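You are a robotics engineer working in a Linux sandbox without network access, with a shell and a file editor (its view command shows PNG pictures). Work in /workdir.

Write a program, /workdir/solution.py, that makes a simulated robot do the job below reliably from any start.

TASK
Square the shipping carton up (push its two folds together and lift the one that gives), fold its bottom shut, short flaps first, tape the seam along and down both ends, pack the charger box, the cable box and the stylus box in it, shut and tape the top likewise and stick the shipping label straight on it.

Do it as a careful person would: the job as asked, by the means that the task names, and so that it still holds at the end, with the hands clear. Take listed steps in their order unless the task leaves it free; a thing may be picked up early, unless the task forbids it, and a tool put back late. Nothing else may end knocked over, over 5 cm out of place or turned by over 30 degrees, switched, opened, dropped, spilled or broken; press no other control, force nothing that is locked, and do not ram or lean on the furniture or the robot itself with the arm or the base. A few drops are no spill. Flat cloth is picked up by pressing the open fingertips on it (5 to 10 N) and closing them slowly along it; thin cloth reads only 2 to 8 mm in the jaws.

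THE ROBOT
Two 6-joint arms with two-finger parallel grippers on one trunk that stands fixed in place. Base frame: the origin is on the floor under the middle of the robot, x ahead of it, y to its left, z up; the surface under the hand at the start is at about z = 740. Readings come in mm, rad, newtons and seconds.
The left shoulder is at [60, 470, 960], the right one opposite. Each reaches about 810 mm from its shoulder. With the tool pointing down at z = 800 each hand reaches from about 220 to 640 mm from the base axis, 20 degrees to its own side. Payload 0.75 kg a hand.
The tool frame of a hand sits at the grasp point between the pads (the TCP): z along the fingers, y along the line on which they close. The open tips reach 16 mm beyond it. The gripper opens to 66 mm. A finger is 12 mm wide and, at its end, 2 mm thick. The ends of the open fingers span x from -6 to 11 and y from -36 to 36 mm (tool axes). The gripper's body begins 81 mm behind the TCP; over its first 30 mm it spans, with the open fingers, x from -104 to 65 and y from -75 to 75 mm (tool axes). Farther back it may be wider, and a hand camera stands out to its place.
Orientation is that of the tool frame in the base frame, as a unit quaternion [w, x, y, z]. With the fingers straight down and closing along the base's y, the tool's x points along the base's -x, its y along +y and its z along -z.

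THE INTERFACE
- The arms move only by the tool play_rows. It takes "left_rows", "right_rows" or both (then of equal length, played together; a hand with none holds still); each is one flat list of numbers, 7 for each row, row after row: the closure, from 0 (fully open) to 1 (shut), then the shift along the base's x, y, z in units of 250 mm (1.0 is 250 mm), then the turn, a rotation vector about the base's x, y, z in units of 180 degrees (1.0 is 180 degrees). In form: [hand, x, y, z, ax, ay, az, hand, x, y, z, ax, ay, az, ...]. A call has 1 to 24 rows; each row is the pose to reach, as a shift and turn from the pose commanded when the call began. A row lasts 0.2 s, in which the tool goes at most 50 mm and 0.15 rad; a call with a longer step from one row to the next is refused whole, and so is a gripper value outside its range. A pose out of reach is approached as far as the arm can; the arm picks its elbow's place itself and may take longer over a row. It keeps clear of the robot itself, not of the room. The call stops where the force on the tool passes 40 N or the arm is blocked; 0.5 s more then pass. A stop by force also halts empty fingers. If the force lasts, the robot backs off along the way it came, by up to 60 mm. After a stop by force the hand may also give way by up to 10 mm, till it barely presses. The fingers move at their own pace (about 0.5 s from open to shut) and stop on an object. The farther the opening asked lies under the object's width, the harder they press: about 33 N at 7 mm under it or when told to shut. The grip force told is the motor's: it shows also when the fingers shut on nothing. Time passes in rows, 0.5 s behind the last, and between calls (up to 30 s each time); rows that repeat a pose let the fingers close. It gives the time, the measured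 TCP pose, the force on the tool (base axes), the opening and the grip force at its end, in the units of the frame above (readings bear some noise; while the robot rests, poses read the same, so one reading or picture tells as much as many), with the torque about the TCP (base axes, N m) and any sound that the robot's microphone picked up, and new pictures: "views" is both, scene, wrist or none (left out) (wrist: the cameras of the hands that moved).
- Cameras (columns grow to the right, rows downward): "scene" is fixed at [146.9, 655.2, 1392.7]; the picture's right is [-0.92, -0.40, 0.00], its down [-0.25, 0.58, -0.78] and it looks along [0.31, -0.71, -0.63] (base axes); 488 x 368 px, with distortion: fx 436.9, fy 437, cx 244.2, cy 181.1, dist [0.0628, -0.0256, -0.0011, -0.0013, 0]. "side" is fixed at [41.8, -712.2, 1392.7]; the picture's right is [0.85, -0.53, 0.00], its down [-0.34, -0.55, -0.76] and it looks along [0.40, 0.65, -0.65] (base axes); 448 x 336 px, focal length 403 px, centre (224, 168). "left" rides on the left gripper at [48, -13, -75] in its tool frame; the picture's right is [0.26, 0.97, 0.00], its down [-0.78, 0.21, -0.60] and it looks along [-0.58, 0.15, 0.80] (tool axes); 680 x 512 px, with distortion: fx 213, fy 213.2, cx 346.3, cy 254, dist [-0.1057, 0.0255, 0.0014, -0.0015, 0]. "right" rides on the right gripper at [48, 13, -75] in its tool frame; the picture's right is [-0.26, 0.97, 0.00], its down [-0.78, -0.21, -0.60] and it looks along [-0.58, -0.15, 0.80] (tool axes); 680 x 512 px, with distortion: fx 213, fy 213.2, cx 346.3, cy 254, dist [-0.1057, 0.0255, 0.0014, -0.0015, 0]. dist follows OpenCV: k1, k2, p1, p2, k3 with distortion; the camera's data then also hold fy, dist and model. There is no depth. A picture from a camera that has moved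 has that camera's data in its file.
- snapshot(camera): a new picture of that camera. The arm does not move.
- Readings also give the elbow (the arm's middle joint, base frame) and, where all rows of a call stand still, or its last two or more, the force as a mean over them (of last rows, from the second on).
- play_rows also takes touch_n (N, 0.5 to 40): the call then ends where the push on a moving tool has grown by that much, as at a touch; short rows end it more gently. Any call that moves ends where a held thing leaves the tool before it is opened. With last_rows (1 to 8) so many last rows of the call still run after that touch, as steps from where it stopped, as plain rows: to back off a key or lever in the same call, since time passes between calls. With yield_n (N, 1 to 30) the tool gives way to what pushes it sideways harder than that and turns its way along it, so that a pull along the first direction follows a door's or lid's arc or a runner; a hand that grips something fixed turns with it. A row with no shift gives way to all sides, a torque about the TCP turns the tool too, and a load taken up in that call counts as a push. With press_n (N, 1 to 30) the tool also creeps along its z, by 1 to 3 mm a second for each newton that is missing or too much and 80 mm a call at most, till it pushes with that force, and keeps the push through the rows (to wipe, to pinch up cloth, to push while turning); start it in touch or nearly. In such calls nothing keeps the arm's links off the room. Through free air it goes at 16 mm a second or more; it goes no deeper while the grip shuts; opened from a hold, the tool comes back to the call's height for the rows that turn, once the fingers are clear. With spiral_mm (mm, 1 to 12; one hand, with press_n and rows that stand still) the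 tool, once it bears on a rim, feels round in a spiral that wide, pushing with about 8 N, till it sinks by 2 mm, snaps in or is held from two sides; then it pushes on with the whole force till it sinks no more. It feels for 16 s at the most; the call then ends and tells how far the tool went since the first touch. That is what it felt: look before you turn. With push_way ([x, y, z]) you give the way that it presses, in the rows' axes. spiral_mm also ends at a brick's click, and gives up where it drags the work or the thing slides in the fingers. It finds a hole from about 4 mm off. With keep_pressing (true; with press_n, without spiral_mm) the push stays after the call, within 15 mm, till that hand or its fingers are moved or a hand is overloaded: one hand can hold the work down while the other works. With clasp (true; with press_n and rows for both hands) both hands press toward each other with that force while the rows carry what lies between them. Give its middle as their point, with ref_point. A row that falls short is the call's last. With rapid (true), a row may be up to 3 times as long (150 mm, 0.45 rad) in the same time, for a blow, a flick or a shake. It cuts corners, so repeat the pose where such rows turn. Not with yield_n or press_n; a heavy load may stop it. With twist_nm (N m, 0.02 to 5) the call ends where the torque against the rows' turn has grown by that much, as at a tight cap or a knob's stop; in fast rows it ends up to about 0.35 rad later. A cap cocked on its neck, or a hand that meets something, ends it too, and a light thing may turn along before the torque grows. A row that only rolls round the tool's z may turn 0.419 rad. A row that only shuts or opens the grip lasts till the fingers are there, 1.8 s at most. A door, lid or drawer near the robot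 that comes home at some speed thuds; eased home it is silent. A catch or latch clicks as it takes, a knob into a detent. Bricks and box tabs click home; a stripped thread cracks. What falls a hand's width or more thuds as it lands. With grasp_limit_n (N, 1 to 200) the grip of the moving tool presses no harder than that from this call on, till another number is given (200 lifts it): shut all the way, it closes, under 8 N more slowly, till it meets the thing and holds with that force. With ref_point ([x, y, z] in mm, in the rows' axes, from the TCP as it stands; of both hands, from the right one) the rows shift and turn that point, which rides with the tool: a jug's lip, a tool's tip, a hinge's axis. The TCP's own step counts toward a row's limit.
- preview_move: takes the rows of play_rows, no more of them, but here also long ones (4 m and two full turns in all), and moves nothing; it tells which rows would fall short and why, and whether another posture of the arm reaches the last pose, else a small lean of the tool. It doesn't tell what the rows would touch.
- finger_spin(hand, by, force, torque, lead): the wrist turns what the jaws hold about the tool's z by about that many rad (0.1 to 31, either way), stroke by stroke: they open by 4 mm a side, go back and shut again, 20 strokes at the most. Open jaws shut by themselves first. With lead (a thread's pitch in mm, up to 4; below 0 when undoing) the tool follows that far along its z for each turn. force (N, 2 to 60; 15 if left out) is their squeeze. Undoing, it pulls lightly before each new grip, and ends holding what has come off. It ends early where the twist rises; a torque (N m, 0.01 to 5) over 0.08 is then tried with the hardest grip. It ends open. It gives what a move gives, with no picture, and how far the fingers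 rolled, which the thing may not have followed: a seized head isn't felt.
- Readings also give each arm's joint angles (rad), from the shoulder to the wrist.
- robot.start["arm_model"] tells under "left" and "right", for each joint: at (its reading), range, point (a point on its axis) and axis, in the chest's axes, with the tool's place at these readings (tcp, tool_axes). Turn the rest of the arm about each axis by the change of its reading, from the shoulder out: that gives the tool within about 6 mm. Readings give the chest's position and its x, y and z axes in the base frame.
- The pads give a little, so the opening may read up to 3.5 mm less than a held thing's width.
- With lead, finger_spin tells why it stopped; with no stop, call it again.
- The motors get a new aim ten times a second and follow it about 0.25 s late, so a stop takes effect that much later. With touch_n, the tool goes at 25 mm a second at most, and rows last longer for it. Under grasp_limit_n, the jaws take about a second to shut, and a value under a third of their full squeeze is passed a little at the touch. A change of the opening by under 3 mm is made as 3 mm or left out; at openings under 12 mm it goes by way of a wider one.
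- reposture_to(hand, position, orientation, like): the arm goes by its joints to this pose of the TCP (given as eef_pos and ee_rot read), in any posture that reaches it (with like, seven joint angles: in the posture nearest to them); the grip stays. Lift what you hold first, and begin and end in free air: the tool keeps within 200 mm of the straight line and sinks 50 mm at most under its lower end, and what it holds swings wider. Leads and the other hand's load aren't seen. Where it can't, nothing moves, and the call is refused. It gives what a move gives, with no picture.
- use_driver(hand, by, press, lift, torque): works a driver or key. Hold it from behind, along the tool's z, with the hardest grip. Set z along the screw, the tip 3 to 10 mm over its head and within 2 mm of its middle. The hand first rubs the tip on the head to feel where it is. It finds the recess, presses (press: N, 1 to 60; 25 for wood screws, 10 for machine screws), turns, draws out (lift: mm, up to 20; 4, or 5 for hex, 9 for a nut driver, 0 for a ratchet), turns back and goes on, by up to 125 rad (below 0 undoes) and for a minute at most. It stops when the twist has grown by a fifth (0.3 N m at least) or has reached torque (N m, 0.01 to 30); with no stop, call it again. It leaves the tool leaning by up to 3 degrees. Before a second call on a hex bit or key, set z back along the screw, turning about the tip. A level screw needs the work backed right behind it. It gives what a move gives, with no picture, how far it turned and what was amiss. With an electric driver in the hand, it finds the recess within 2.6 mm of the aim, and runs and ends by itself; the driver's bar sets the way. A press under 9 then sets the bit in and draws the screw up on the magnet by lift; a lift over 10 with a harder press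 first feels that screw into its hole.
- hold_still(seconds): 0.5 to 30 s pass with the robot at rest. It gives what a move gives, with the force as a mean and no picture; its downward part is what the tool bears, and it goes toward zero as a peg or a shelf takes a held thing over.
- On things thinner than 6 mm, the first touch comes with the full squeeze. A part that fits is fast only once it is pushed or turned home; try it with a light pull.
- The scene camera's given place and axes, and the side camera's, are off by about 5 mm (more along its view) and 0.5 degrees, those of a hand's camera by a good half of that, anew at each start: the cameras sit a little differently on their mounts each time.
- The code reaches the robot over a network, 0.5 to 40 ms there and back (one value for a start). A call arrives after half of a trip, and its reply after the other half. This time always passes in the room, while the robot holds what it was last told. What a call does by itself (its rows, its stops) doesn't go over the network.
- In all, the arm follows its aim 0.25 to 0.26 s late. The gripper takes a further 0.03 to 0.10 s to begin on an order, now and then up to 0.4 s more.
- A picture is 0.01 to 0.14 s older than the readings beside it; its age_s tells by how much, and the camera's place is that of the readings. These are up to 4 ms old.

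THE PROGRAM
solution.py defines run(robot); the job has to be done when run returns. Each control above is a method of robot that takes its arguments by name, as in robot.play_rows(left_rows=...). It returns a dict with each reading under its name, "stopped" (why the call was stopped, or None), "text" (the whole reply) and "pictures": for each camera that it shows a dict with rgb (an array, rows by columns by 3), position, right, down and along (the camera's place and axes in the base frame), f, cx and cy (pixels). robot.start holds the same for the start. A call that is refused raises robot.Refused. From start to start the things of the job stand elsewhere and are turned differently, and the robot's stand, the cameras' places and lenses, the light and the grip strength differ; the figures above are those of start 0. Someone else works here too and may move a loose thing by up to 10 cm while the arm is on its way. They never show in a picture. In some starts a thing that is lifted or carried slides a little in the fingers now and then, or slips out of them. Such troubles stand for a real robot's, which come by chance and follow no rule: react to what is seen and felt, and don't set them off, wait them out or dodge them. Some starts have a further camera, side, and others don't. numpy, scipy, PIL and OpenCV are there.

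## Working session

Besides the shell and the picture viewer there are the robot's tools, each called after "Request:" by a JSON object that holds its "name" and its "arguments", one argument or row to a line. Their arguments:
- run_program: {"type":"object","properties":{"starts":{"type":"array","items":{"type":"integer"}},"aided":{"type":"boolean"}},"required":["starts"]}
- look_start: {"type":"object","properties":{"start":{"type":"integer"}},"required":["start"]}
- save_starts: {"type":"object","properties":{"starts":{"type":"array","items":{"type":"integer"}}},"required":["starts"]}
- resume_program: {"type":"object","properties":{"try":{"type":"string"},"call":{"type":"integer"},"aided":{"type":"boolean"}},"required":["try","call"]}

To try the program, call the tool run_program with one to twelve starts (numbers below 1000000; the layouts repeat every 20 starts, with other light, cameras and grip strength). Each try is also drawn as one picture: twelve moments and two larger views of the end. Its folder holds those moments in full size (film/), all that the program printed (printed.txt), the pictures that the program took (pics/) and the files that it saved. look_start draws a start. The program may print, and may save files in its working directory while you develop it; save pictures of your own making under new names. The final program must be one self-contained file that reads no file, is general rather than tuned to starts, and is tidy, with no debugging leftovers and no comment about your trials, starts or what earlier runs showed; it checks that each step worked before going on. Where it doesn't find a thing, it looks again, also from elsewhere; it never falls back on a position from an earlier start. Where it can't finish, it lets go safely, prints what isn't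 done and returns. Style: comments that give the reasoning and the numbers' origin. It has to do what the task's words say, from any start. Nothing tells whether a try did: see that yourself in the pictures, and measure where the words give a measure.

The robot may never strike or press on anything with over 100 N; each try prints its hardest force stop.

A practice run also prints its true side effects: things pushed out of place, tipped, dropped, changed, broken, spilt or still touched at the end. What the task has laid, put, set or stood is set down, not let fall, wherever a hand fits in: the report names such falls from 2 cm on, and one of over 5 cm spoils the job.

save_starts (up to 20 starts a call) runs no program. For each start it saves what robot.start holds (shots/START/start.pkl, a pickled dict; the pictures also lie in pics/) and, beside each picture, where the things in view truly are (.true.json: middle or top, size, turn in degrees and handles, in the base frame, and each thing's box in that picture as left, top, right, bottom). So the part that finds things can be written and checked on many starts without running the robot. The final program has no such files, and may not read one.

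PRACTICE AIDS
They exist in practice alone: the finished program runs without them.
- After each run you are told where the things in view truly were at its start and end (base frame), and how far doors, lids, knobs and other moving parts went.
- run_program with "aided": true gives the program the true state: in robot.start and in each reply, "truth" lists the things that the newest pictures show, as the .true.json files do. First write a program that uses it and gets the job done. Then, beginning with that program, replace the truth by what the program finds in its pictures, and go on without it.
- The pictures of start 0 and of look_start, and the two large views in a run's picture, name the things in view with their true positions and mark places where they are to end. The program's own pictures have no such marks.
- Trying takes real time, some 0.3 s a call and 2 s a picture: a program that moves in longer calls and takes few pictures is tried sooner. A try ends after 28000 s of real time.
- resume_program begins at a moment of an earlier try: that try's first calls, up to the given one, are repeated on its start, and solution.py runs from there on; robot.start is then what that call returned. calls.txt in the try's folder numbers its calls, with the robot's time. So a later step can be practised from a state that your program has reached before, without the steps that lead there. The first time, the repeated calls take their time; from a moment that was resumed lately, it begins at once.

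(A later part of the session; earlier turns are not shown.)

Request:
{"name": "run_program", "arguments": {
  "starts": [204,206,208,209,210,211,212]
}}

```text
start 204: the program ran to its end; ended at 1678 s after 995 calls; force stops 0; side effects: none; picture: runs/109_start204/film.png
truly, at the start (base frame, mm): shipping carton middle [375.0, -175.0, 742.0], turned -90.0 degrees; charger box middle [357.0, 4.0, 758.0], turned -106.0 degrees; shipping carton inside top [330.0, -175.0, 818.0], turned -90.0 degrees; cable box middle [392.0, 135.0, 752.0], turned 107.0 degrees; stylus box middle [252.0, 113.0, 751.0], turned -85.0 degrees; shipping label middle [485.0, 95.0, 815.0], turned -90.0 degrees; shipping carton back top flap middle [464.0, -325.0, 751.0], turned to 0.0 degrees (shut 90.0, open 0.0); shipping carton back wall middle [375.0, -325.0, 751.0], turned to 178.0 degrees (shut 90.0, open 0.0); label feeder middle [511.0, 95.0, 777.0], turned -90.0 degrees; shipping carton right top flap middle [460.0, -360.0, 744.0], turned to -0.0 degrees (shut 90.0, open 0.0); shipping carton right wall middle [375.0, -360.0, 744.0], turned to 2.0 degrees (shut 90.0, open 0.0); shipping carton back bottom flap middle [286.0, -325.0, 751.0], turned to 0.0 degrees (shut 90.0, open 0.0); shipping carton front top flap middle [464.0, -175.0, 742.0], turned to 0.0 degrees (shut 90.0, open 0.0); shipping carton right bottom flap middle [290.0, -360.0, 744.0], turned to -0.0 degrees (shut 90.0, open 0.0); shipping carton left wall middle [375.0, -140.0, 748.0], turned to 2.0 degrees (shut 90.0, open 0.0); shipping carton left top flap middle [460.0, -140.0, 748.0], turned to 0.0 degrees (shut 90.0, open 0.0)
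truly, at the end (base frame, mm): shipping carton middle [458.0, -203.0, 792.0], turned -81.0 degrees; shipping label middle [348.0, -219.0, 845.0], turned -172.0 degrees; shipping carton right top flap middle [394.0, -286.0, 839.0], turned to 90.7 degrees (shut 90.0, open 0.0); shipping carton back top flap middle [343.0, -217.0, 843.0], turned to 90.4 degrees (shut 90.0, open 0.0); shipping carton front top flap middle [420.0, -209.0, 843.0], turned to 90.3 degrees (shut 90.0, open 0.0); shipping carton right wall middle [399.0, -324.0, 792.0], turned to 91.8 degrees (shut 90.0, open 0.0); shipping carton back wall middle [305.0, -223.0, 792.0], turned to 88.2 degrees (shut 90.0, open 0.0); shipping carton left top flap middle [369.0, -141.0, 838.0], turned to 91.4 degrees (shut 90.0, open 0.0); red tape gun middle [397.0, -587.0, 769.0], turned 9.0 degrees; shipping carton left wall middle [364.0, -103.0, 792.0], turned to 91.8 degrees (shut 90.0, open 0.0)
truly, parts that move: shipping carton back top flap turns from 90 (shut) to 0 (open) degrees: 0 at the start, -45.9 to 90.4 on the way, 90.4 at the end; shipping carton back wall turns from 90 (shut) to 0 (open) degrees: 178 at the start, 45 to 178 on the way, 88.2 at the end; shipping carton right top flap turns from 90 (shut) to 0 (open) degrees: -0 at the start, -0 to 149.8 on the way, 90.7 at the end; shipping carton right wall turns from 90 (shut) to 0 (open) degrees: 2 at the start, 2 to 135 on the way, 91.8 at the end; shipping carton back bottom flap turns from 90 (shut) to 0 (open) degrees: 0 at the start, -1.9 to 90.4 on the way, 90 at the end; shipping carton front top flap turns from 90 (shut) to 0 (open) degrees: 0 at the start, -46.5 to 90.4 on the way, 90.3 at the end; shipping carton right bottom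 flap turns from 90 (shut) to 0 (open) degrees: -0 at the start, -0 to 157 on the way, 89.8 at the end; shipping carton left wall turns from 90 (shut) to 0 (open) degrees: 2 at the start, 2 to 135 on the way, 91.8 at the end
The carton is packed, taped and labelled.

start 206: the program ran to its end; ended at 2087 s after 1218 calls; force stops 0; side effects: none; picture: runs/109_start206/film.png
truly, at the start (base frame, mm): charger box middle [461.0, -119.0, 758.0], turned -162.0 degrees; shipping carton inside top [430.0, -275.0, 818.0], turned -90.0 degrees; cable box middle [495.0, 139.0, 752.0], turned 20.0 degrees; stylus box middle [425.0, 32.0, 751.0], turned 161.0 degrees; shipping label middle [585.0, -5.0, 815.0], turned -90.0 degrees; shipping carton left bottom flap middle [390.0, -240.0, 748.0], turned to 0.0 degrees (shut 90.0, open 0.0); shipping carton front bottom flap middle [386.0, -275.0, 742.0], turned to 0.0 degrees (shut 90.0, open 0.0); shipping carton back bottom flap middle [386.0, -425.0, 751.0], turned to 0.0 degrees (shut 90.0, open 0.0); shipping carton left wall middle [475.0, -240.0, 748.0], turned to 2.0 degrees (shut 90.0, open 0.0); shipping carton right bottom flap middle [390.0, -460.0, 744.0], turned to -0.0 degrees (shut 90.0, open 0.0); shipping carton back wall middle [475.0, -425.0, 751.0], turned to 178.0 degrees (shut 90.0, open 0.0); shipping carton right wall middle [475.0, -460.0, 744.0], turned to 2.0 degrees (shut 90.0, open 0.0); shipping carton left top flap middle [560.0, -240.0, 748.0], turned to 0.0 degrees (shut 90.0, open 0.0); shipping carton front top flap middle [564.0, -275.0, 742.0], turned to 0.0 degrees (shut 90.0, open 0.0); label feeder middle [611.0, -5.0, 777.0], turned -90.0 degrees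; shipping carton back top flap middle [564.0, -425.0, 751.0], turned to 0.0 degrees (shut 90.0, open 0.0)
truly, at the end (base frame, mm): shipping carton middle [461.0, -204.0, 792.0], turned -80.0 degrees; shipping label middle [352.0, -219.0, 845.0], turned -174.0 degrees; shipping carton right top flap middle [398.0, -290.0, 838.0], turned to 91.5 degrees (shut 90.0, open 0.0); shipping carton back top flap middle [348.0, -224.0, 843.0], turned to 90.4 degrees (shut 90.0, open 0.0); shipping carton front top flap middle [424.0, -211.0, 843.0], turned to 90.4 degrees (shut 90.0, open 0.0); shipping carton right wall middle [404.0, -327.0, 792.0], turned to 89.8 degrees (shut 90.0, open 0.0); shipping carton back wall middle [310.0, -230.0, 792.0], turned to 90.2 degrees (shut 90.0, open 0.0); shipping carton left top flap middle [373.0, -145.0, 838.0], turned to 91.7 degrees (shut 90.0, open 0.0); shipping carton left wall middle [367.0, -107.0, 792.0], turned to 89.8 degrees (shut 90.0, open 0.0)
truly, parts that move: shipping carton left bottom flap turns from 90 (shut) to 0 (open) degrees: 0 at the start, 0 to 158.4 on the way, 89.8 at the end; shipping carton front bottom flap turns from 90 (shut) to 0 (open) degrees: 0 at the start, 0 to 90.8 on the way, 90.2 at the end; shipping carton back bottom flap turns from 90 (shut) to 0 (open) degrees: 0 at the start, -1.9 to 90.7 on the way, 90.2 at the end; shipping carton left wall turns from 90 (shut) to 0 (open) degrees: 2 at the start, 2 to 135 on the way, 89.8 at the end; shipping carton right bottom flap turns from 90 (shut) to 0 (open) degrees: -0 at the start, -0 to 155.8 on the way, 89.8 at the end; shipping carton back wall turns from 90 (shut) to 0 (open) degrees: 178 at the start, 45 to 178 on the way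, 90.2 at the end; shipping carton right wall turns from 90 (shut) to 0 (open) degrees: 2 at the start, 2 to 135 on the way, 89.8 at the end; shipping carton left top flap turns from 90 (shut) to 0 (open) degrees: 0 at the start, 0 to 151.4 on the way, 91.7 at the end
Trouble with taping the top: a move was stopped (stopped in row 9 (right hand): the held thing left the tool; the commanded pose is now the measured one).
Trouble with taping the top: a move was stopped (stopped in row 8 (right hand): the held thing left the tool; the commanded pose is now the measured one).
The carton is packed, taped and labelled.

start 208: the program ran to its end; ended at 1728 s after 1004 calls; force stops 1, the hardest at 40 N; side effects: none; picture: runs/109_start208/film.png
truly, at the start (base frame, mm): shipping carton middle [317.0, -161.0, 742.0], turned -65.0 degrees; charger box middle [313.0, 25.0, 758.0], turned -87.0 degrees; shipping carton inside top [277.0, -180.0, 818.0], turned -65.0 degrees; cable box middle [230.0, 209.0, 752.0], turned -72.0 degrees; stylus box middle [270.0, 110.0, 751.0], turned 10.0 degrees; shipping label middle [470.0, 54.0, 815.0], turned -70.0 degrees; shipping carton back wall middle [380.0, -297.0, 751.0], turned to 178.0 degrees (shut 90.0, open 0.0); shipping carton back top flap middle [461.0, -260.0, 751.0], turned to 0.0 degrees (shut 90.0, open 0.0); shipping carton right wall middle [395.0, -330.0, 744.0], turned to 2.0 degrees (shut 90.0, open 0.0); shipping carton right top flap middle [472.0, -294.0, 744.0], turned to -0.0 degrees (shut 90.0, open 0.0); shipping carton front top flap middle [398.0, -124.0, 742.0], turned to 0.0 degrees (shut 90.0, open 0.0); shipping carton left wall middle [303.0, -129.0, 748.0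], turned to 2.0 degrees (shut 90.0, open 0.0); shipping carton back bottom flap middle [299.0, -335.0, 751.0], turned to 0.0 degrees (shut 90.0, open 0.0); shipping carton left top flap middle [380.0, -94.0, 748.0], turned to 0.0 degrees (shut 90.0, open 0.0); shipping carton right bottom flap middle [318.0, -365.0, 744.0], turned to -0.0 degrees (shut 90.0, open 0.0); shipping carton front bottom flap middle [237.0, -199.0, 742.0], turned to 0.0 degrees (shut 90.0, open 0.0)
truly, at the end (base frame, mm): shipping carton middle [455.0, -203.0, 792.0], turned -81.0 degrees; shipping label middle [342.0, -211.0, 845.0], turned -171.0 degrees; shipping carton right top flap middle [389.0, -290.0, 839.0], turned to 90.3 degrees (shut 90.0, open 0.0); shipping carton back top flap middle [342.0, -226.0, 843.0], turned to 90.3 degrees (shut 90.0, open 0.0); shipping carton right wall middle [396.0, -328.0, 792.0], turned to 88.0 degrees (shut 90.0, open 0.0); shipping carton front top flap middle [417.0, -209.0, 843.0], turned to 90.3 degrees (shut 90.0, open 0.0); shipping carton back wall middle [304.0, -231.0, 792.0], turned to 92.0 degrees (shut 90.0, open 0.0); shipping carton left top flap middle [370.0, -144.0, 839.0], turned to 91.0 degrees (shut 90.0, open 0.0); red tape gun middle [348.0, -588.0, 769.0], turned 32.0 degrees; shipping carton left wall middle [363.0, -107.0, 792.0], turned to 88.0 degrees (shut 90.0, open 0.0); leaflet middle [633.0, -243.0, 873.0], turned -88.0 degrees
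truly, parts that move: shipping carton back wall turns from 90 (shut) to 0 (open) degrees: 178 at the start, 45 to 178 on the way, 92 at the end; shipping carton back top flap turns from 90 (shut) to 0 (open) degrees: 0 at the start, -48.9 to 90.3 on the way, 90.3 at the end; shipping carton right wall turns from 90 (shut) to 0 (open) degrees: 2 at the start, 2 to 135 on the way, 88 at the end; shipping carton right top flap turns from 90 (shut) to 0 (open) degrees: -0 at the start, -0.5 to 151.2 on the way, 90.3 at the end; shipping carton front top flap turns from 90 (shut) to 0 (open) degrees: 0 at the start, -42.2 to 90.4 on the way, 90.3 at the end; shipping carton left wall turns from 90 (shut) to 0 (open) degrees: 2 at the start, 2 to 135 on the way, 88 at the end; shipping carton back bottom flap turns from 90 (shut) to 0 (open) degrees: 0 at the start, -1.9 to 90.5 on the way, 90.1 at the end; shipping carton left top flap turns from 90 (shut) to 0 (open) degrees: 0 at the start, -0.1 to 150.4 on the way, 91 at the end
Trouble with squaring the carton: a move was stopped (stopped in row 1 (right hand): the force on the tool passed its limit at 40 N (the readings are from after the stop); the commanded pose is now the measured one).
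The carton is packed, taped and labelled.

start 209: the program ran to its end; ended at 1815 s after 1033 calls; force stops 0; side effects: none; picture: runs/109_start209/film.png
truly, at the start (base frame, mm): shipping carton middle [344.0, -239.0, 742.0], turned -96.0 degrees; charger box middle [281.0, -62.0, 758.0], turned -86.0 degrees; shipping carton inside top [299.0, -235.0, 818.0], turned -96.0 degrees; cable box middle [536.0, -108.0, 752.0], turned -172.0 degrees; stylus box middle [287.0, 109.0, 751.0], turned 143.0 degrees; shipping label middle [423.0, 35.0, 815.0], turned -84.0 degrees; shipping carton back top flap middle [418.0, -397.0, 751.0], turned to 0.0 degrees (shut 90.0, open 0.0); shipping carton back wall middle [329.0, -388.0, 751.0], turned to 178.0 degrees (shut 90.0, open 0.0); label feeder middle [449.0, 38.0, 777.0], turned -84.0 degrees; shipping carton front top flap middle [432.0, -248.0, 742.0], turned to 0.0 degrees (shut 90.0, open 0.0); shipping carton left top flap middle [432.0, -212.0, 748.0], turned to 0.0 degrees (shut 90.0, open 0.0); shipping carton left wall middle [347.0, -204.0, 748.0], turned to 2.0 degrees (shut 90.0, open 0.0); shipping carton back bottom flap middle [241.0, -379.0, 751.0], turned to 0.0 degrees (shut 90.0, open 0.0); leaflet middle [635.0, -385.0, 873.0], turned -94.0 degrees; shipping carton front bottom flap middle [255.0, -230.0, 742.0], turned to 0.0 degrees (shut 90.0, open 0.0); shipping carton left bottom flap middle [263.0, -196.0, 748.0], turned to 0.0 degrees (shut 90.0, open 0.0)
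truly, at the end (base frame, mm): shipping carton middle [458.0, -194.0, 792.0], turned -81.0 degrees; shipping label middle [350.0, -212.0, 845.0], turned -170.0 degrees; shipping carton right top flap middle [393.0, -282.0, 837.0], turned to 92.7 degrees (shut 90.0, open 0.0); shipping carton back top flap middle [345.0, -219.0, 843.0], turned to 90.4 degrees (shut 90.0, open 0.0); shipping carton right wall middle [400.0, -320.0, 792.0], turned to 87.4 degrees (shut 90.0, open 0.0); shipping carton front top flap middle [420.0, -200.0, 843.0], turned to 90.3 degrees (shut 90.0, open 0.0); shipping carton back wall middle [307.0, -225.0, 792.0], turned to 92.6 degrees (shut 90.0, open 0.0); shipping carton left top flap middle [372.0, -136.0, 838.0], turned to 91.5 degrees (shut 90.0, open 0.0); leaflet middle [635.0, -385.0, 873.0], turned -94.0 degrees; red tape gun middle [333.0, -642.0, 769.0], turned 11.0 degrees; shipping carton left wall middle [365.0, -99.0, 792.0], turned to 87.4 degrees (shut 90.0, open 0.0)
truly, parts that move: shipping carton back top flap turns from 90 (shut) to 0 (open) degrees: 0 at the start, -42.1 to 90.4 on the way, 90.4 at the end; shipping carton back wall turns from 90 (shut) to 0 (open) degrees: 178 at the start, 45 to 178 on the way, 92.6 at the end; shipping carton front top flap turns from 90 (shut) to 0 (open) degrees: 0 at the start, -51.9 to 90.4 on the way, 90.3 at the end; shipping carton left top flap turns from 90 (shut) to 0 (open) degrees: 0 at the start, 0 to 151.1 on the way, 91.5 at the end; shipping carton left wall turns from 90 (shut) to 0 (open) degrees: 2 at the start, 2 to 135 on the way, 87.4 at the end; shipping carton back bottom flap turns from 90 (shut) to 0 (open) degrees: 0 at the start, -1.9 to 90.5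 on the way, 90.1 at the end; shipping carton front bottom flap turns from 90 (shut) to 0 (open) degrees: 0 at the start, 0 to 90.4 on the way, 90.1 at the end; shipping carton left bottom flap turns from 90 (shut) to 0 (open) degrees: 0 at the start, 0 to 156.4 on the way, 89.7 at the end
The carton is packed, taped and labelled.

start 210: the program ran to its end; ended at 1947 s after 1140 calls; force stops 0; side effects: none; picture: runs/109_start210/film.png
truly, at the start (base frame, mm): shipping carton middle [421.0, -165.0, 742.0], turned -53.0 degrees; charger box middle [355.0, 132.0, 758.0], turned 119.0 degrees; shipping carton inside top [385.0, -191.0, 818.0], turned -53.0 degrees; cable box middle [607.0, -70.0, 752.0], turned -26.0 degrees; stylus box middle [340.0, 28.0, 751.0], turned -165.0 degrees; shipping label middle [562.0, 55.0, 815.0], turned -85.0 degrees; shipping carton front bottom flap middle [350.0, -217.0, 742.0], turned to 0.0 degrees (shut 90.0, open 0.0); shipping carton left bottom flap middle [332.0, -187.0, 748.0], turned to 0.0 degrees (shut 90.0, open 0.0); shipping carton back bottom flap middle [439.0, -338.0, 751.0], turned to 0.0 degrees (shut 90.0, open 0.0); shipping carton left wall middle [400.0, -136.0, 748.0], turned to 2.0 degrees (shut 90.0, open 0.0); shipping carton back wall middle [510.0, -285.0, 751.0], turned to 178.0 degrees (shut 90.0, open 0.0); shipping carton left top flap middle [468.0, -86.0, 748.0], turned to 0.0 degrees (shut 90.0, open 0.0); shipping carton front top flap middle [492.0, -112.0, 742.0], turned to 0.0 degrees (shut 90.0, open 0.0); shipping carton back top flap middle [582.0, -232.0, 751.0], turned to 0.0 degrees (shut 90.0, open 0.0); label feeder middle [587.0, 57.0, 777.0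], turned -85.0 degrees
truly, at the end (base frame, mm): shipping carton middle [443.0, -196.0, 792.0], turned -80.0 degrees; shipping label middle [336.0, -214.0, 845.0], turned -170.0 degrees; shipping carton right top flap middle [380.0, -283.0, 838.0], turned to 91.3 degrees (shut 90.0, open 0.0); shipping carton back top flap middle [329.0, -217.0, 843.0], turned to 90.4 degrees (shut 90.0, open 0.0); shipping carton front top flap middle [405.0, -203.0, 843.0], turned to 90.3 degrees (shut 90.0, open 0.0); shipping carton right wall middle [387.0, -320.0, 792.0], turned to 89.8 degrees (shut 90.0, open 0.0); shipping carton back wall middle [292.0, -224.0, 792.0], turned to 90.2 degrees (shut 90.0, open 0.0); shipping carton left top flap middle [354.0, -137.0, 838.0], turned to 91.3 degrees (shut 90.0, open 0.0); shipping carton left wall middle [348.0, -100.0, 792.0], turned to 89.8 degrees (shut 90.0, open 0.0)
truly, parts that move: shipping carton front bottom flap turns from 90 (shut) to 0 (open) degrees: 0 at the start, 0 to 90.6 on the way, 90.2 at the end; shipping carton left bottom flap turns from 90 (shut) to 0 (open) degrees: 0 at the start, 0 to 156 on the way, 89.8 at the end; shipping carton back bottom flap turns from 90 (shut) to 0 (open) degrees: 0 at the start, -1.7 to 90.6 on the way, 90.3 at the end; shipping carton left wall turns from 90 (shut) to 0 (open) degrees: 2 at the start, 2 to 134.4 on the way, 89.8 at the end; shipping carton back wall turns from 90 (shut) to 0 (open) degrees: 178 at the start, 45.6 to 178 on the way, 90.2 at the end; shipping carton left top flap turns from 90 (shut) to 0 (open) degrees: 0 at the start, 0 to 150.9 on the way, 91.3 at the end; shipping carton front top flap turns from 90 (shut) to 0 (open) degrees: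 0 at the start, -40.7 to 90.4 on the way, 90.3 at the end; shipping carton back top flap turns from 90 (shut) to 0 (open) degrees: 0 at the start, -56.7 to 90.4 on the way, 90.4 at the end
The carton is packed, taped and labelled.

start 211: the program ran to its end; ended at 2364 s after 1445 calls; force stops 1, the hardest at 41 N; side effects: none; picture: runs/109_start211/film.png
truly, at the start (base frame, mm): shipping carton middle [300.0, -242.0, 742.0], turned -78.0 degrees; charger box middle [264.0, -54.0, 758.0], turned 162.0 degrees; shipping carton inside top [256.0, -251.0, 818.0], turned -78.0 degrees; cable box middle [262.0, 247.0, 752.0], turned 175.0 degrees; stylus box middle [412.0, -20.0, 751.0], turned -176.0 degrees; shipping label middle [335.0, 88.0, 815.0], turned -89.0 degrees; label feeder middle [361.0, 89.0, 777.0], turned -89.0 degrees; shipping carton back top flap middle [417.0, -371.0, 751.0], turned to 0.0 degrees (shut 90.0, open 0.0); shipping carton back wall middle [330.0, -388.0, 751.0], turned to 178.0 degrees (shut 90.0, open 0.0); leaflet middle [622.0, -259.0, 873.0], turned -92.0 degrees; shipping carton front top flap middle [387.0, -224.0, 742.0], turned to 0.0 degrees (shut 90.0, open 0.0); shipping carton left top flap middle [376.0, -190.0, 748.0], turned to 0.0 degrees (shut 90.0, open 0.0); shipping carton left wall middle [292.0, -207.0, 748.0], turned to 2.0 degrees (shut 90.0, open 0.0); shipping carton back bottom flap middle [243.0, -406.0, 751.0], turned to 0.0 degrees (shut 90.0, open 0.0); shipping carton left bottom flap middle [209.0, -224.0, 748.0], turned to 0.0 degrees (shut 90.0, open 0.0); shipping carton front bottom flap middle [213.0, -259.0, 742.0], turned to 0.0 degrees (shut 90.0,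 open 0.0)
truly, at the end (base frame, mm): shipping carton middle [475.0, -196.0, 792.0], turned -84.0 degrees; shipping label middle [371.0, -202.0, 845.0], turned -166.0 degrees; shipping carton right top flap middle [405.0, -281.0, 838.0], turned to 91.6 degrees (shut 90.0, open 0.0); shipping carton back top flap middle [361.0, -214.0, 843.0], turned to 90.3 degrees (shut 90.0, open 0.0); shipping carton right wall middle [411.0, -318.0, 792.0], turned to 87.4 degrees (shut 90.0, open 0.0); shipping carton front top flap middle [437.0, -200.0, 843.0], turned to 90.3 degrees (shut 90.0, open 0.0); shipping carton back wall middle [323.0, -218.0, 792.0], turned to 92.6 degrees (shut 90.0, open 0.0); shipping carton left top flap middle [393.0, -134.0, 838.0], turned to 91.2 degrees (shut 90.0, open 0.0); shipping carton left wall middle [387.0, -96.0, 792.0], turned to 87.4 degrees (shut 90.0, open 0.0); leaflet middle [622.0, -259.0, 873.0], turned -92.0 degrees
truly, parts that move: shipping carton back top flap turns from 90 (shut) to 0 (open) degrees: 0 at the start, -46.4 to 90.4 on the way, 90.3 at the end; shipping carton back wall turns from 90 (shut) to 0 (open) degrees: 178 at the start, 45 to 178 on the way, 92.6 at the end; shipping carton front top flap turns from 90 (shut) to 0 (open) degrees: 0 at the start, -43.3 to 90.4 on the way, 90.3 at the end; shipping carton left top flap turns from 90 (shut) to 0 (open) degrees: 0 at the start, 0 to 150.7 on the way, 91.2 at the end; shipping carton left wall turns from 90 (shut) to 0 (open) degrees: 2 at the start, 2 to 135 on the way, 87.4 at the end; shipping carton back bottom flap turns from 90 (shut) to 0 (open) degrees: 0 at the start, -1.8 to 90.4 on the way, 90 at the end; shipping carton left bottom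 flap turns from 90 (shut) to 0 (open) degrees: 0 at the start, 0 to 154.9 on the way, 89.7 at the end; shipping carton front bottom flap turns from 90 (shut) to 0 (open) degrees: 0 at the start, -0.3 to 90.4 on the way, 90 at the end
Trouble with squaring the carton: a move was stopped (stopped in row 3 (right hand): the force on the tool passed its limit at 41 N (the readings are from after the stop); the commanded pose is now the measured one).
Trouble with labelling: the label is not straight.
Trouble with labelling: the label is not straight.
Trouble with labelling: the label is not straight.
Trouble with labelling: the label is not straight.
Trouble with labelling: the label is not straight.
Trouble with labelling: the label is not straight.
Trouble with labelling: the label is not straight.
Not done: labelling.

start 212: the program ran to its end; ended at 1807 s after 1060 calls; force stops 0; side effects: none; picture: runs/109_start212/film.png
truly, at the start (base frame, mm): shipping carton middle [455.0, -258.0, 742.0], turned -100.0 degrees; charger box middle [434.0, -39.0, 758.0], turned -106.0 degrees; shipping carton inside top [411.0, -250.0, 818.0], turned -100.0 degrees; cable box middle [408.0, 142.0, 752.0], turned 101.0 degrees; stylus box middle [320.0, 25.0, 751.0], turned -88.0 degrees; shipping label middle [535.0, 45.0, 815.0], turned -90.0 degrees; shipping carton left bottom flap middle [377.0, -209.0, 748.0], turned to 0.0 degrees (shut 90.0, open 0.0); shipping carton front bottom flap middle [367.0, -242.0, 742.0], turned to 0.0 degrees (shut 90.0, open 0.0); shipping carton left wall middle [461.0, -224.0, 748.0], turned to 2.0 degrees (shut 90.0, open 0.0); shipping carton back bottom flap middle [340.0, -390.0, 751.0], turned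 to 0.0 degrees (shut 90.0, open 0.0); shipping carton back wall middle [428.0, -406.0, 751.0], turned to 178.0 degrees (shut 90.0, open 0.0); shipping carton left top flap middle [544.0, -239.0, 748.0], turned to 0.0 degrees (shut 90.0, open 0.0); label feeder middle [561.0, 45.0, 777.0], turned -90.0 degrees; shipping carton front top flap middle [542.0, -274.0, 742.0], turned to 0.0 degrees (shut 90.0, open 0.0); shipping carton right bottom flap middle [338.0, -425.0, 744.0], turned to -0.0 degrees (shut 90.0, open 0.0); shipping carton right wall middle [421.0, -441.0, 744.0], turned to 2.0 degrees (shut 90.0, open 0.0)
truly, at the end (base frame, mm): shipping carton middle [435.0, -192.0, 792.0], turned -74.0 degrees; shipping label middle [332.0, -217.0, 845.0], turned -166.0 degrees; shipping carton right top flap middle [383.0, -283.0, 838.0], turned to 91.5 degrees (shut 90.0, open 0.0); shipping carton back top flap middle [324.0, -221.0, 843.0], turned to 90.3 degrees (shut 90.0, open 0.0); shipping carton front top flap middle [399.0, -203.0, 843.0], turned to 90.3 degrees (shut 90.0, open 0.0); shipping carton right wall middle [393.0, -319.0, 792.0], turned to 91.5 degrees (shut 90.0, open 0.0); shipping carton back wall middle [287.0, -232.0, 792.0], turned to 88.5 degrees (shut 90.0, open 0.0); shipping carton left top flap middle [339.0, -142.0, 839.0], turned to 90.6 degrees (shut 90.0, open 0.0); shipping carton left wall middle [329.0, -105.0, 792.0], turned to 91.5 degrees (shut 90.0, open 0.0)
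truly, parts that move: shipping carton left bottom flap turns from 90 (shut) to 0 (open) degrees: 0 at the start, 0 to 156.1 on the way, 89.7 at the end; shipping carton front bottom flap turns from 90 (shut) to 0 (open) degrees: 0 at the start, 0 to 90.5 on the way, 90 at the end; shipping carton left wall turns from 90 (shut) to 0 (open) degrees: 2 at the start, 2 to 135 on the way, 91.5 at the end; shipping carton back bottom flap turns from 90 (shut) to 0 (open) degrees: 0 at the start, -1.9 to 90.6 on the way, 90 at the end; shipping carton back wall turns from 90 (shut) to 0 (open) degrees: 178 at the start, 45 to 178 on the way, 88.5 at the end; shipping carton left top flap turns from 90 (shut) to 0 (open) degrees: 0 at the start, 0 to 149.4 on the way, 90.6 at the end; shipping carton front top flap turns from 90 (shut) to 0 (open) degrees: 0 at the start, -43.9 to 90.4 on the way, 90.3 at the end; shipping carton right bottom flap turns from 90 (shut) to 0 (open) degrees: -0 at the start, -0 to 154.6 on the way, 89.8 at the end
The carton is packed, taped and labelled.
```

```bash
cd /workdir; cat sheet.py; python3 sheet.py v/a.png runs/109_start204 runs/109_start206 runs/109_start208 runs/109_start209; python3 sheet.py v/b.png runs/109_start210 runs/109_start211 runs/109_start212; cat src/85_label.py; ls runs/109_start211; head -5 runs/109_start211/calls.txt
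```

```text
"sheet.py OUT RUN... : per run the taped bottom (left, right view), the packed carton, the end (left, right view)"
import sys,glob,json,os,cv2,numpy as np
def crop(D,n,cam,point,r,size=256):
    j=json.load(open(f'{D}/pics/{n:03d}_{cam}.json')); im=cv2.imread(f'{D}/pics/{n:03d}_{cam}.png')
    R=np.column_stack([j['right'],j['down'],j['along']]); d=np.array(point)-j['position']; dist=np.linalg.norm(d); z=d/dist
    up=np.array([0,0,1.]) if z[2]>-0.9 else np.array([1.,0,0]); x=np.cross(z,up); x/=np.linalg.norm(x); y=np.cross(z,x)
    u,v=np.meshgrid(*[np.linspace(-r,r,size)]*2); c=(d+u[...,None]*x+v[...,None]*y)@R; a,b=c[...,0]/c[...,2],c[...,1]/c[...,2]; r2=a*a+b*b
    k=1+j['dist'][0]*r2+j['dist'][1]*r2*r2
    o=cv2.remap(im,np.float32(a*k*j['f']+j['cx']),np.float32(b*k*j['f']+j['cy']),cv2.INTER_CUBIC)
    return np.clip(o*(190/np.percentile(o,97)),0,255).astype(np.uint8)
rows=[]
for D in sys.argv[2:]:
    P=sorted((int(os.path.basename(f).split('_')[0]),os.path.basename(f)[:-5].split('_')[1],json.load(open(f))) for f in glob.glob(D+'/pics/*.json') if 'true' not in f and not os.path.basename(f).startswith('000'))
    sets=[n for n,c,j in P if c=='left' and any(m==n+1 and d=='right' for m,d,_ in P) and any(m==n+2 and d=='scene' for m,d,_ in P)]
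    hold=[n for n,c,j in P if c=='right' and n>250 and j['along'][2]>-0.35 and j['position'][1]<-450]
    inside=[n for n,c,j in P if c=='right' and n>hold[0] and n<hold[-1] and j['along'][2]<-0.6 and np.hypot(j['position'][0]-385,j['position'][1]+212)<150 and j['position'][2]>1040 and n-1 not in sets]
    b=min(n for n in sets if n>max(h for h in hold if h<inside[0])); e=sets[-1]; i=inside[-1]
    row=[crop(D,b,'left',(390,-212,850),165),crop(D,b+1,'right',(390,-212,850),165),crop(D,i,'right',(390,-212,790),150),crop(D,e,'left',(390,-212,800),150),crop(D,e+1,'right',(390,-212,800),150)]
    cv2.putText(row[0],D.split('_')[-1],(4,16),0,.55,(0,255,255),2); rows.append(np.hstack(row))
cv2.imwrite(sys.argv[1],np.vstack(rows))


# ------------------------------------------------------------------ the label
# Its frame: origin in its middle, x along its length from the end that overhangs the feeder.

LABEL = (114.0, 76.0)
PINCH = 15 - LABEL[0] / 2
LABEL_PLACE = -34           # on the near flap, as the leaflet shows it, and 5 mm inside the carton's edge
# The pinch's way down: mm along the seam and over the top, and degrees steeper. Hanging, the label's far end
# is 75 mm ahead of the fingers and 60 mm below; lying, it is 99 mm ahead.
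LAYING = ((20, 100, 0), (20, 75, 0), (22, 55, 0), (30, 40, 0), (38, 25, 2), (42, 14, 6))


def over_carton(job, y, z):
    return job.carton.frame @ shift(LABEL_PLACE, y, TOP + z) @ turn(EZ, -90)


def label_runs(job, heading, dip, roll_, slide=np.eye(4)):
    """The left hand's ways: in at the overhanging end and off the feeder; and down on the near flap and out."""
    hand = tipped((0, 0, 0), heading, dip, roll_, (2, 0, 14))
    back = unit(hand[:3, 2] * (1, 1, 0))
    taking = [job.label @ pose(p) @ hand for p in (PINCH * EX - 35 * back, PINCH * EX, (PINCH - 25, 0, 35), (PINCH - 25, 0, 130))]
    laying = [over_carton(job, y, z) @ inv(slide) @ turn(EY, steeper + 20 - dip) @ hand for y, z, steeper in LAYING]
    return taking, laying + [moved(laying[-1], job.carton.frame[:3, :3] @ d) for d in ((0, 58, 0), (0, 78, 56))]


def label_way(job):
    """The pinch (heading, dip, roll) that suits both ends, and the joint angles at which each of them begins.
    The flatter the fingers, the less they bend the label; near the robot's platform they have to be steep."""
    best = (-np.inf, None)
    for way in itertools.product((0, -15, 15, -30), (20, 30, 42, 54), (90, -90)):
        rated = [job.rig.rate("left", run, ("label", "carton", "flaps"), enough=6) for run in label_runs(job, *way)]
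        if min(room for _, _, room in rated) > -3:
            (merit, take, _), (merit_, lay, _) = rated
            best = max(best, (merit + merit_ - 0.5 * way[1] - 0.1 * abs(way[0]) - np.abs(take - lay).sum(), (way, take, lay)),
                       key=lambda b: b[0])
    if best[1] is None:
        raise Failed("the left hand does not get at the label")
    return best[1]


def fetch_label(job):
    """Pinch the overhanging end, draw the label off and bring it over the carton; gives the pinch."""
    rig, left = job.rig, job.rig.arms["left"]
    park(rig, "right")
    rig.grip({"left": 20}, grasp_limit_n=FIRM)
    for least in (0.7, 0.6, 0.45, 0.3):
        sight_label(job)
        way, take, lay = label_way(job); print('   label way', way)
        rig.travel("left", take)
        rig.settle("left")
        if sight_label_end(job, least):
            break
    else:
        raise Failed("the label does not lie still")
    taking, _ = label_runs(job, *way)
    for step in taking[:2]:
        rig.move({"left": step}, 40)
        rig.settle("left")
    rig.grip({"left": 0})
    rig.move({"left": taking[2:]}, 60)
    del rig.things["label"]
    left.load = np.c_[at(inv(taking[1]) @ job.label, [(PINCH + 45, 0, -30)]), 55]
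    rig.travel("left", lay)
    rig.settle("left")
    left.load = NO_LOAD
    return way


def press_on(job, points):
    """The right hand's open fingertips press on these points of the carton's top, and stay on the last one.
    An overlap of 5 mm makes about 15 N."""
    rig = job.rig
    runs = [[job.carton.frame @ tipped((x, y, TOP + z), 90, dip, roll_) for x, y in points for z in (30, -5, 30)][:-1]
            for dip in (60, 70) for roll_ in (0, 180)]
    rig.grip({"right": 44})
    rig.move({"right": runs[rig.approach("right", runs, ("carton", "flaps"))][1:]}, 60)


def lay_label(job):
    """Lay it along the near flap, the drooping end first. Its glue holds on to the lower finger,
    so the right hand pins it while that is drawn out."""
    rig, way = job.rig, fetch_label(job)
    _, laying = label_runs(job, *way, sight_held_label(job))
    rig.move({"left": laying[1]}, 40)
    rig.settle("left")
    rig.move({"left": laying[2:6]}, 40); watch_label(job, 'laid')
    press_on(job, [(LABEL_PLACE, -35)]); watch_label(job, 'pinned')
    rig.grip({"left": 8})
    rig.move({"left": laying[6:]}, 30); watch_label(job, 'off')
    park(rig, "left")
    lift_off(job, "right")


def stick_label(job):
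    if (label := sight_stuck_label(job)) is None:
        lay_label(job)
        if (label := sight_stuck_label(job)) is None:
            raise Failed("the label is not on the carton")
    press_on(job, sorted(at(label, [(x, 0, 0) for x in (-45, -15, 15, 45)])[:, :2].tolist(), key=lambda p: p[1])); watch_label(job, 'pressed')
    lift_off(job, "right")
    label = sight_stuck_label(job)
    print('   label', None if label is None else (label[:2, 3], wrap(yaw_of(label), 90)))
    if label is None or abs(wrap(yaw_of(label), 90)) > 6:
        raise Failed("the label is not straight")
calls.txt
film
film.png
pics
printed.txt
solution.py
1 1.6 s play_rows
2 5.9 s play_rows
3 5.9 s snapshot
4 7.7 s play_rows
5 7.7 s snapshot
```

View /workdir/v/a.png

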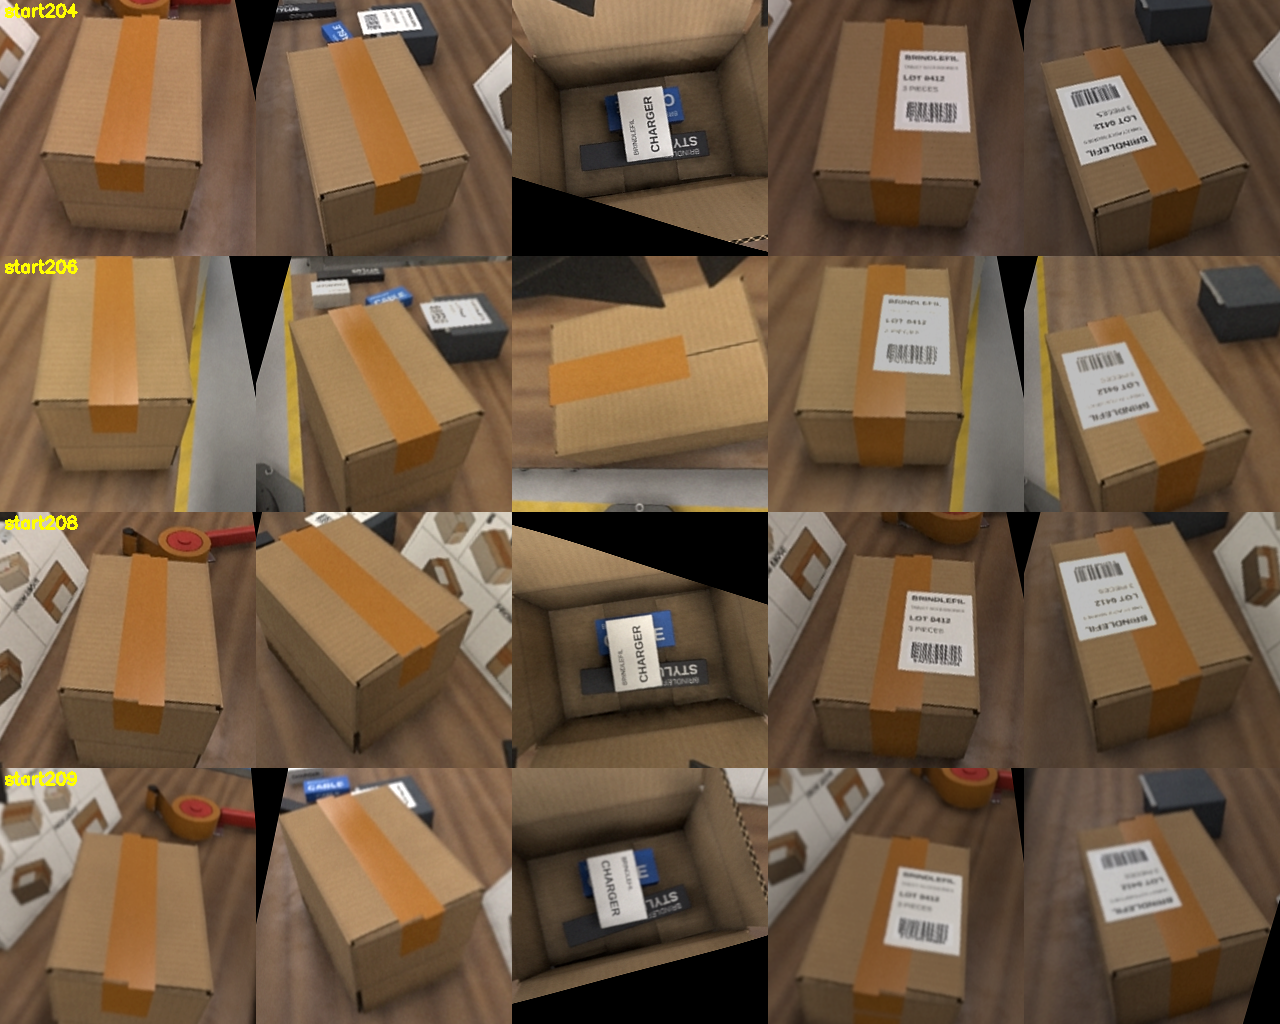

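View /workdir/v/b.png

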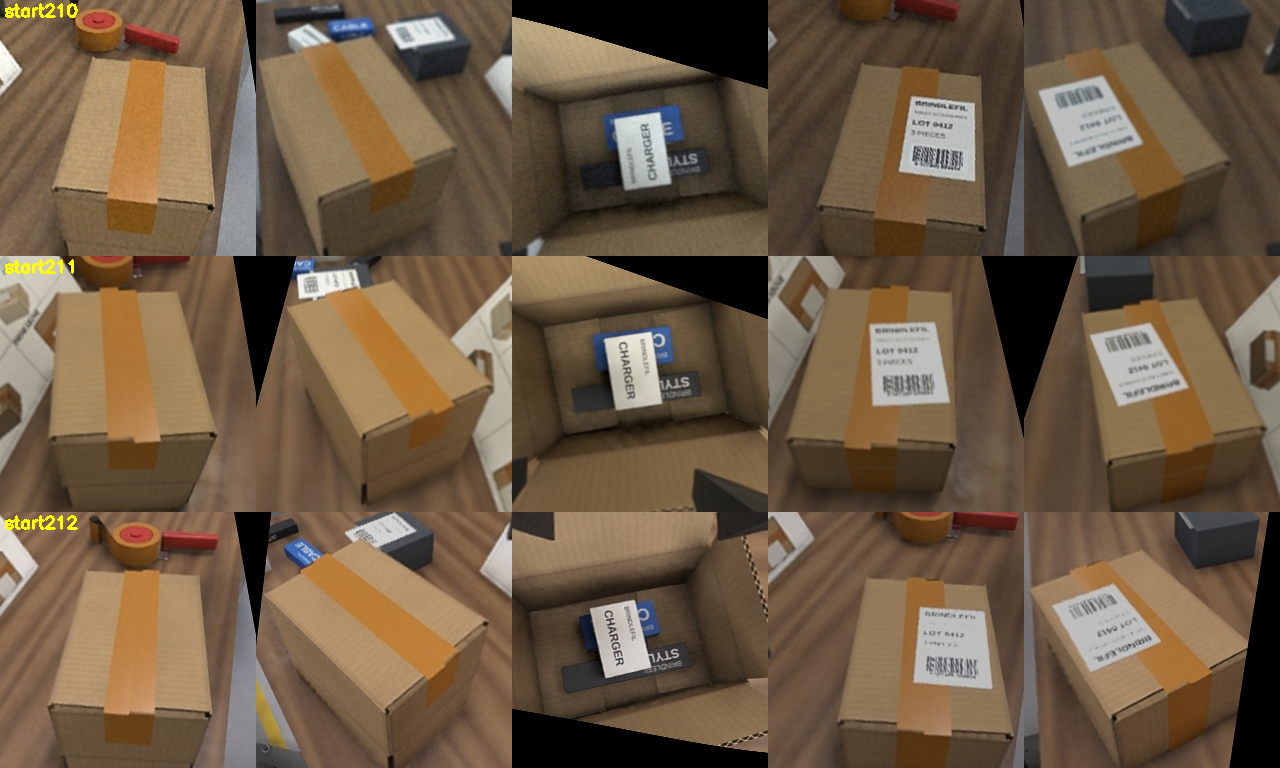

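```bash
cd /workdir && for f in $(grep -l "label way" runs/*/out.txt | tail -60); do echo "$f $(grep 'label way' $f | tail -1 | cut -c13-) $(grep -E 'held label' $f | tail -1| cut -c1-70) | $(grep -E '^   label \(' $f | tail -1 | cut -c10-90)"; done | sed 's/np.float64//; s/array//' | cut -c6-200; grep -n "def sight_held_label" -A28 src/58_sight.py; cat src/56_see_held.py | sed -n 20,50p; ls runs/109_start211/pics/*.png | tail -130 | xargs -n1 basename | tr '\n' ' '
```

```text
091_start25/out.txt  (-15, 20, -90)  | 
091_start33/out.txt  (0, 20, 90)  | 
092_start21/out.txt  (0, 20, -90)    held label [ 1.5 -0.5  0.6 33.   0.1] share 0.88 | (([-33.9,   1.8]), (-0.34383526396851494))
092_start29/out.txt  (0, 30, 90)    held label [ 1.6  3.4  0.2 32.6  0.1] share 0.88 | (([-33.2,   0.3]), (0.02183539462961903))
092_start32/out.txt  (0, 20, 90)    held label [ 0.5 -1.9  0.3 34.  -0.1] share 0.88 | (([-31.6,   1.6]), (-0.3260013153422392))
092_start34/out.txt  (0, 20, -90)    held label [ 1.3 -0.5 -0.1 32.3 -0.3] share 0.88 | (([-29.5,   1.8]), (1.1371272169260465))
093_start20/out.txt  (-15, 20, -90)    held label [ 0.2  2.8  0.3 32.8  1.3] share 0.88 | (([-31.5,   0.1]), (-2.3423915436607388))
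093_start22/out.txt  (0, 20, 90)    held label [-0.2  0.5  0.7 32.6  1.8] share 0.88 | (([-33.9,   0.7]), (-0.613688952620123))
093_start24/out.txt  (0, 20, 90)    held label [-1.8 -7.1 -1.2 34.4 -0.7] share 0.86 | (([-30.6,  -0.5]), (0.3045767459458091))
093_start26/out.txt  (-15, 20, -90)    held label [-1.6 -3.   0.8 33.4  0.7] share 0.88 | (([-29.4,   1.9]), (-2.1262379831617864))
093_start30/out.txt  (0, 20, 90)    held label [ 0.2 -1.8 -0.2 37.5  0.5] share 0.88 | (([-29.3,   3.1]), (0.7223669159160124))
094_start24/out.txt  (0, 20, 90)    held label [-1.1  1.5 -0.7 31.6 -0.4] share 0.86 | (([-31.6,   2.4]), (0.29048164235598506))
094_start36/out.txt  (0, 20, -90)    held label [ 2.1 -0.  -0.1 32.9 -0.6] share 0.88 | (([-31.7,   4.4]), (0.905909998156929))
094_start37/out.txt  (0, 20, 90)    held label [-2.3 -4.3 -0.  32.  -0.2] share 0.86 | (([-38.6,  15.6]), (4.841728576699282))
094_start38/out.txt  (0, 20, 90)    held label [ 0.5 -2.1 -0.4 35.6 -0.2] share 0.88 | (([-32.7,   2.6]), (-1.203599025455702))
100_start39/out.txt  (-15, 20, -90)    held label [-2.8 -0.   0.8 30.5  3.1] share 0.88 | (([-32.7,   1.8]), (-2.1409269108170292))
100_start45/out.txt  (-15, 20, -90)    held label [ 0.2 -2.4  0.7 33.9  0.7] share 0.88 | (([-33.5,   5.3]), (-2.065140593576473))
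100_start48/out.txt  (-15, 20, -90)    held label [ 0.4 -2.2  0.2 34.5  2.6] share 0.88 | (([-31.2,   1.1]), (-2.0730372057416275))
100_start51/out.txt  (0, 54, 90)    held label [ 5.2 -2.5 -0.4 32.5  1.1] share 0.88 | (([-30.2,   0.4]), (0.6926134893236764))
100_start53/out.txt  (0, 20, 90)    held label [ 3.1 -1.   0.3 37.9  0. ] share 0.88 | (([-34.8,   3.7]), (-0.2709586346300199))
100_start55/out.txt  (0, 20, 90)    held label [ 2.4  0.9 -0.2 34.8 -0.2] share 0.88 | (([-27.9,   3.3]), (0.7076850245872208))
101_start60/out.txt  (-15, 20, -90)    held label [ 3.1  4.2  0.7 35.6  1.8] share 0.88 | (([-36.1,   1.7]), (-2.604711052486948))
101_start61/out.txt  (0, 20, -90)    held label [ 0.8 -7.7  0.  33.2  1. ] share 0.88 | (([-29.2,   1.4]), (-0.010133669532763179))
101_start62/out.txt  (0, 20, 90)    held label [-0.4 -2.   0.2 33.2 -0.5] share 0.88 | (([-35.9,   0.5]), (-0.7038799547798362))
101_start63/out.txt  (0, 20, 90)    held label [ 2.5 -4.1 -1.5 36.5 -1. ] share 0.88 | (([-36.2,   3.5]), (0.8746296346338625))
101_start66/out.txt  (-15, 20, -90)    held label [-2.1 -7.   1.  30.4  0.9] share 0.88 | (([-33.6,   0.9]), (-2.828836298443761))
101_start69/out.txt  (0, 30, 90)    held label [-3.2 -0.3 -0.9 34.5 -0.4] share 0.88 | (([-32. ,   0.9]), (0.9356472245398635))
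102_start66/out.txt  (-15, 20, -90)    held label [-7.7  1.2  0.3 32.7  1.4] share 0.88 | (([-30.8,   1.7]), (-2.456705841899037))
102_start70/out.txt  (0, 20, 90)    held label [-1.5  2.   0.  34.6  1.3] share 0.88 | (([-34.9,   0.9]), (-0.7786249635687597))
102_start74/out.txt  (0, 20, -90)    held label [-0.   0.5 -0.8 30.7 -0.4] share 0.88 | (([-33.6,   0.8]), (0.8427615411494997))
102_start76/out.txt  (0, 20, 90)    held label [ 0.3 -2.8 -0.1 31.8 -0.6] share 0.88 | (([-34.5,  -2.5]), (0.01893443357364788))
104_start77/out.txt  (0, 20, 90)    held label [-3.6 -0.6 -0.2 31.6 -0.5] share 0.88 | (([-29. ,  35.6]), (-1.0725967327819035))
156:def sight_held_label(job):
157-    """How the label sits in the left hand, which holds it over the carton."""
158-    pinch = over_carton(job, *LAYING[0][:2])
159-    gaze(job.rig, "right", at(pinch, (40, 0, -30)), (90,), (60, 70), 170, (0, 180))
160-    slide, share = fit_held_label(look(job.rig, "right"), pinch)
161-    if share < 0.4:
162-        raise Failed("the label is not in the hand")
163-    return slide
164-
165-
166-def sight_stuck_label(job):
167-    """The label in the carton's frame; None if it is not on the carton."""
168-    label, share = find_label(sight_carton(job), 2 * TOP, around(job.carton.frame, 150))
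169-    print('   stuck label share %.2f' % share)
170-    return inv(job.carton.frame) @ label if share > 0.4 else None

        def outline(d, _):
            return at(swung(gun, d), points), tangents @ swung(gun, d)[:3, :3].T, np.ones(len(points), bool)

        signed = image.ndim == 2
        return surest(fit_edges([view], [image], outline, d, (12, 3, 8, 3, 20, 8), reaches, signed, 0.5 * signed) for d in starts)

    handle, plate = list(zip(GRIP, GRIP[1:])), [((-39, -29, -25), (-39, 21, -25)), *zip(PLATE, PLATE[1:])]
    d, _ = fit(view.tones @ np.float32(REDDER), handle + [((-39, -9, -25), (-39, -26, -25))],
               [vec(0, 0, 0, 0, lean, 0) for lean in (0, -20, 20)], (15, 12, 8, 5, 3))
    d, share = fit(view.rgb / np.float32(100), handle + 2 * plate, [d + vec(x, 0, 0, 0, 0, 0) for x in (0, -3, 3)],
                   (6, 6, 4, 3, 2, 1, 0.7, 0.7))
    return swung(gun, d), share


def fit_held_label(view, pinch):
    """How the label has slid and turned about the level frame at its pinch; it slopes down from there by some 30 degrees."""
    points, tangents = edge_points(label_edges(), 10)

    def outline(d, _):
        label = pinch @ flat_pose(*d[:3], 0) @ turn(EY, d[3]) @ turn(EX, d[4]) @ shift(-PINCH, 0, 0)
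        return at(label, points), tangents @ label[:3, :3].T, np.ones(len(points), bool)

    d, share = surest(fit_edges([view], [view.tones @ np.float32(WHITER)], outline, (0, 0, yaw, 30, 0), (5, 8, 12, 15, 6),
                                (16, 12, 8, 5, 3), noise=1.5) for yaw in (0, -12, 12))
    print('   held label', d, 'share %.2f' % share)
    return flat_pose(*d[:3], 0), share
482_scene.png 483_side.png 489_right.png 491_right.png 493_right.png 495_right.png 498_right.png 503_right.png 520_right.png 523_left.png 524_right.png 525_scene.png 526_side.png 542_left.png 543_right.png 544_scene.png 545_side.png 559_left.png 560_right.png 561_scene.png 562_side.png 567_right.png 570_right.png 581_right.png 583_left.png 584_right.png 585_scene.png 586_side.png 595_right.png 597_right.png 599_right.png 601_right.png 604_right.png 609_right.png 625_right.png 628_left.png 629_right.png 630_scene.png 631_side.png 636_right.png 639_right.png 650_right.png 656_right.png 658_left.png 659_right.png 660_scene.png 661_side.png 668_right.png 671_right.png 676_right.png 695_right.png 698_left.png 699_right.png 700_scene.png 701_side.png 718_left.png 719_right.png 720_scene.png 721_side.png 728_left.png 729_right.png 730_scene.png 731_side.png 755_left.png 756_right.png 757_scene.png 758_side.png 773_left.png 774_right.png 775_scene.png 776_side.png 786_left.png 787_right.png 788_scene.png 789_side.png 792_left.png 793_right.png 794_scene.png 795_side.png 799_left.png 802_left.png 816_left.png 817_right.png 818_scene.png 819_side.png 823_right.png 825_right.png 839_right.png 841_left.png 842_right.png 843_scene.png 844_side.png 849_left.png 852_left.png 867_left.png 868_right.png 869_scene.png 870_side.png 874_right.png 877_right.png 890_right.png 892_left.png 893_right.png 894_scene.png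 895_side.png 900_left.png 903_left.png 918_left.png 919_right.png 920_scene.png 921_side.png 925_right.png 928_right.png 938_right.png 942_left.png 943_right.png 944_scene.png 945_side.png 959_left.png 960_right.png 961_scene.png 962_side.png 974_left.png 975_right.png 976_scene.png 977_side.png 991_left.png 992_right.png 993_scene.png 994_side.png 
```

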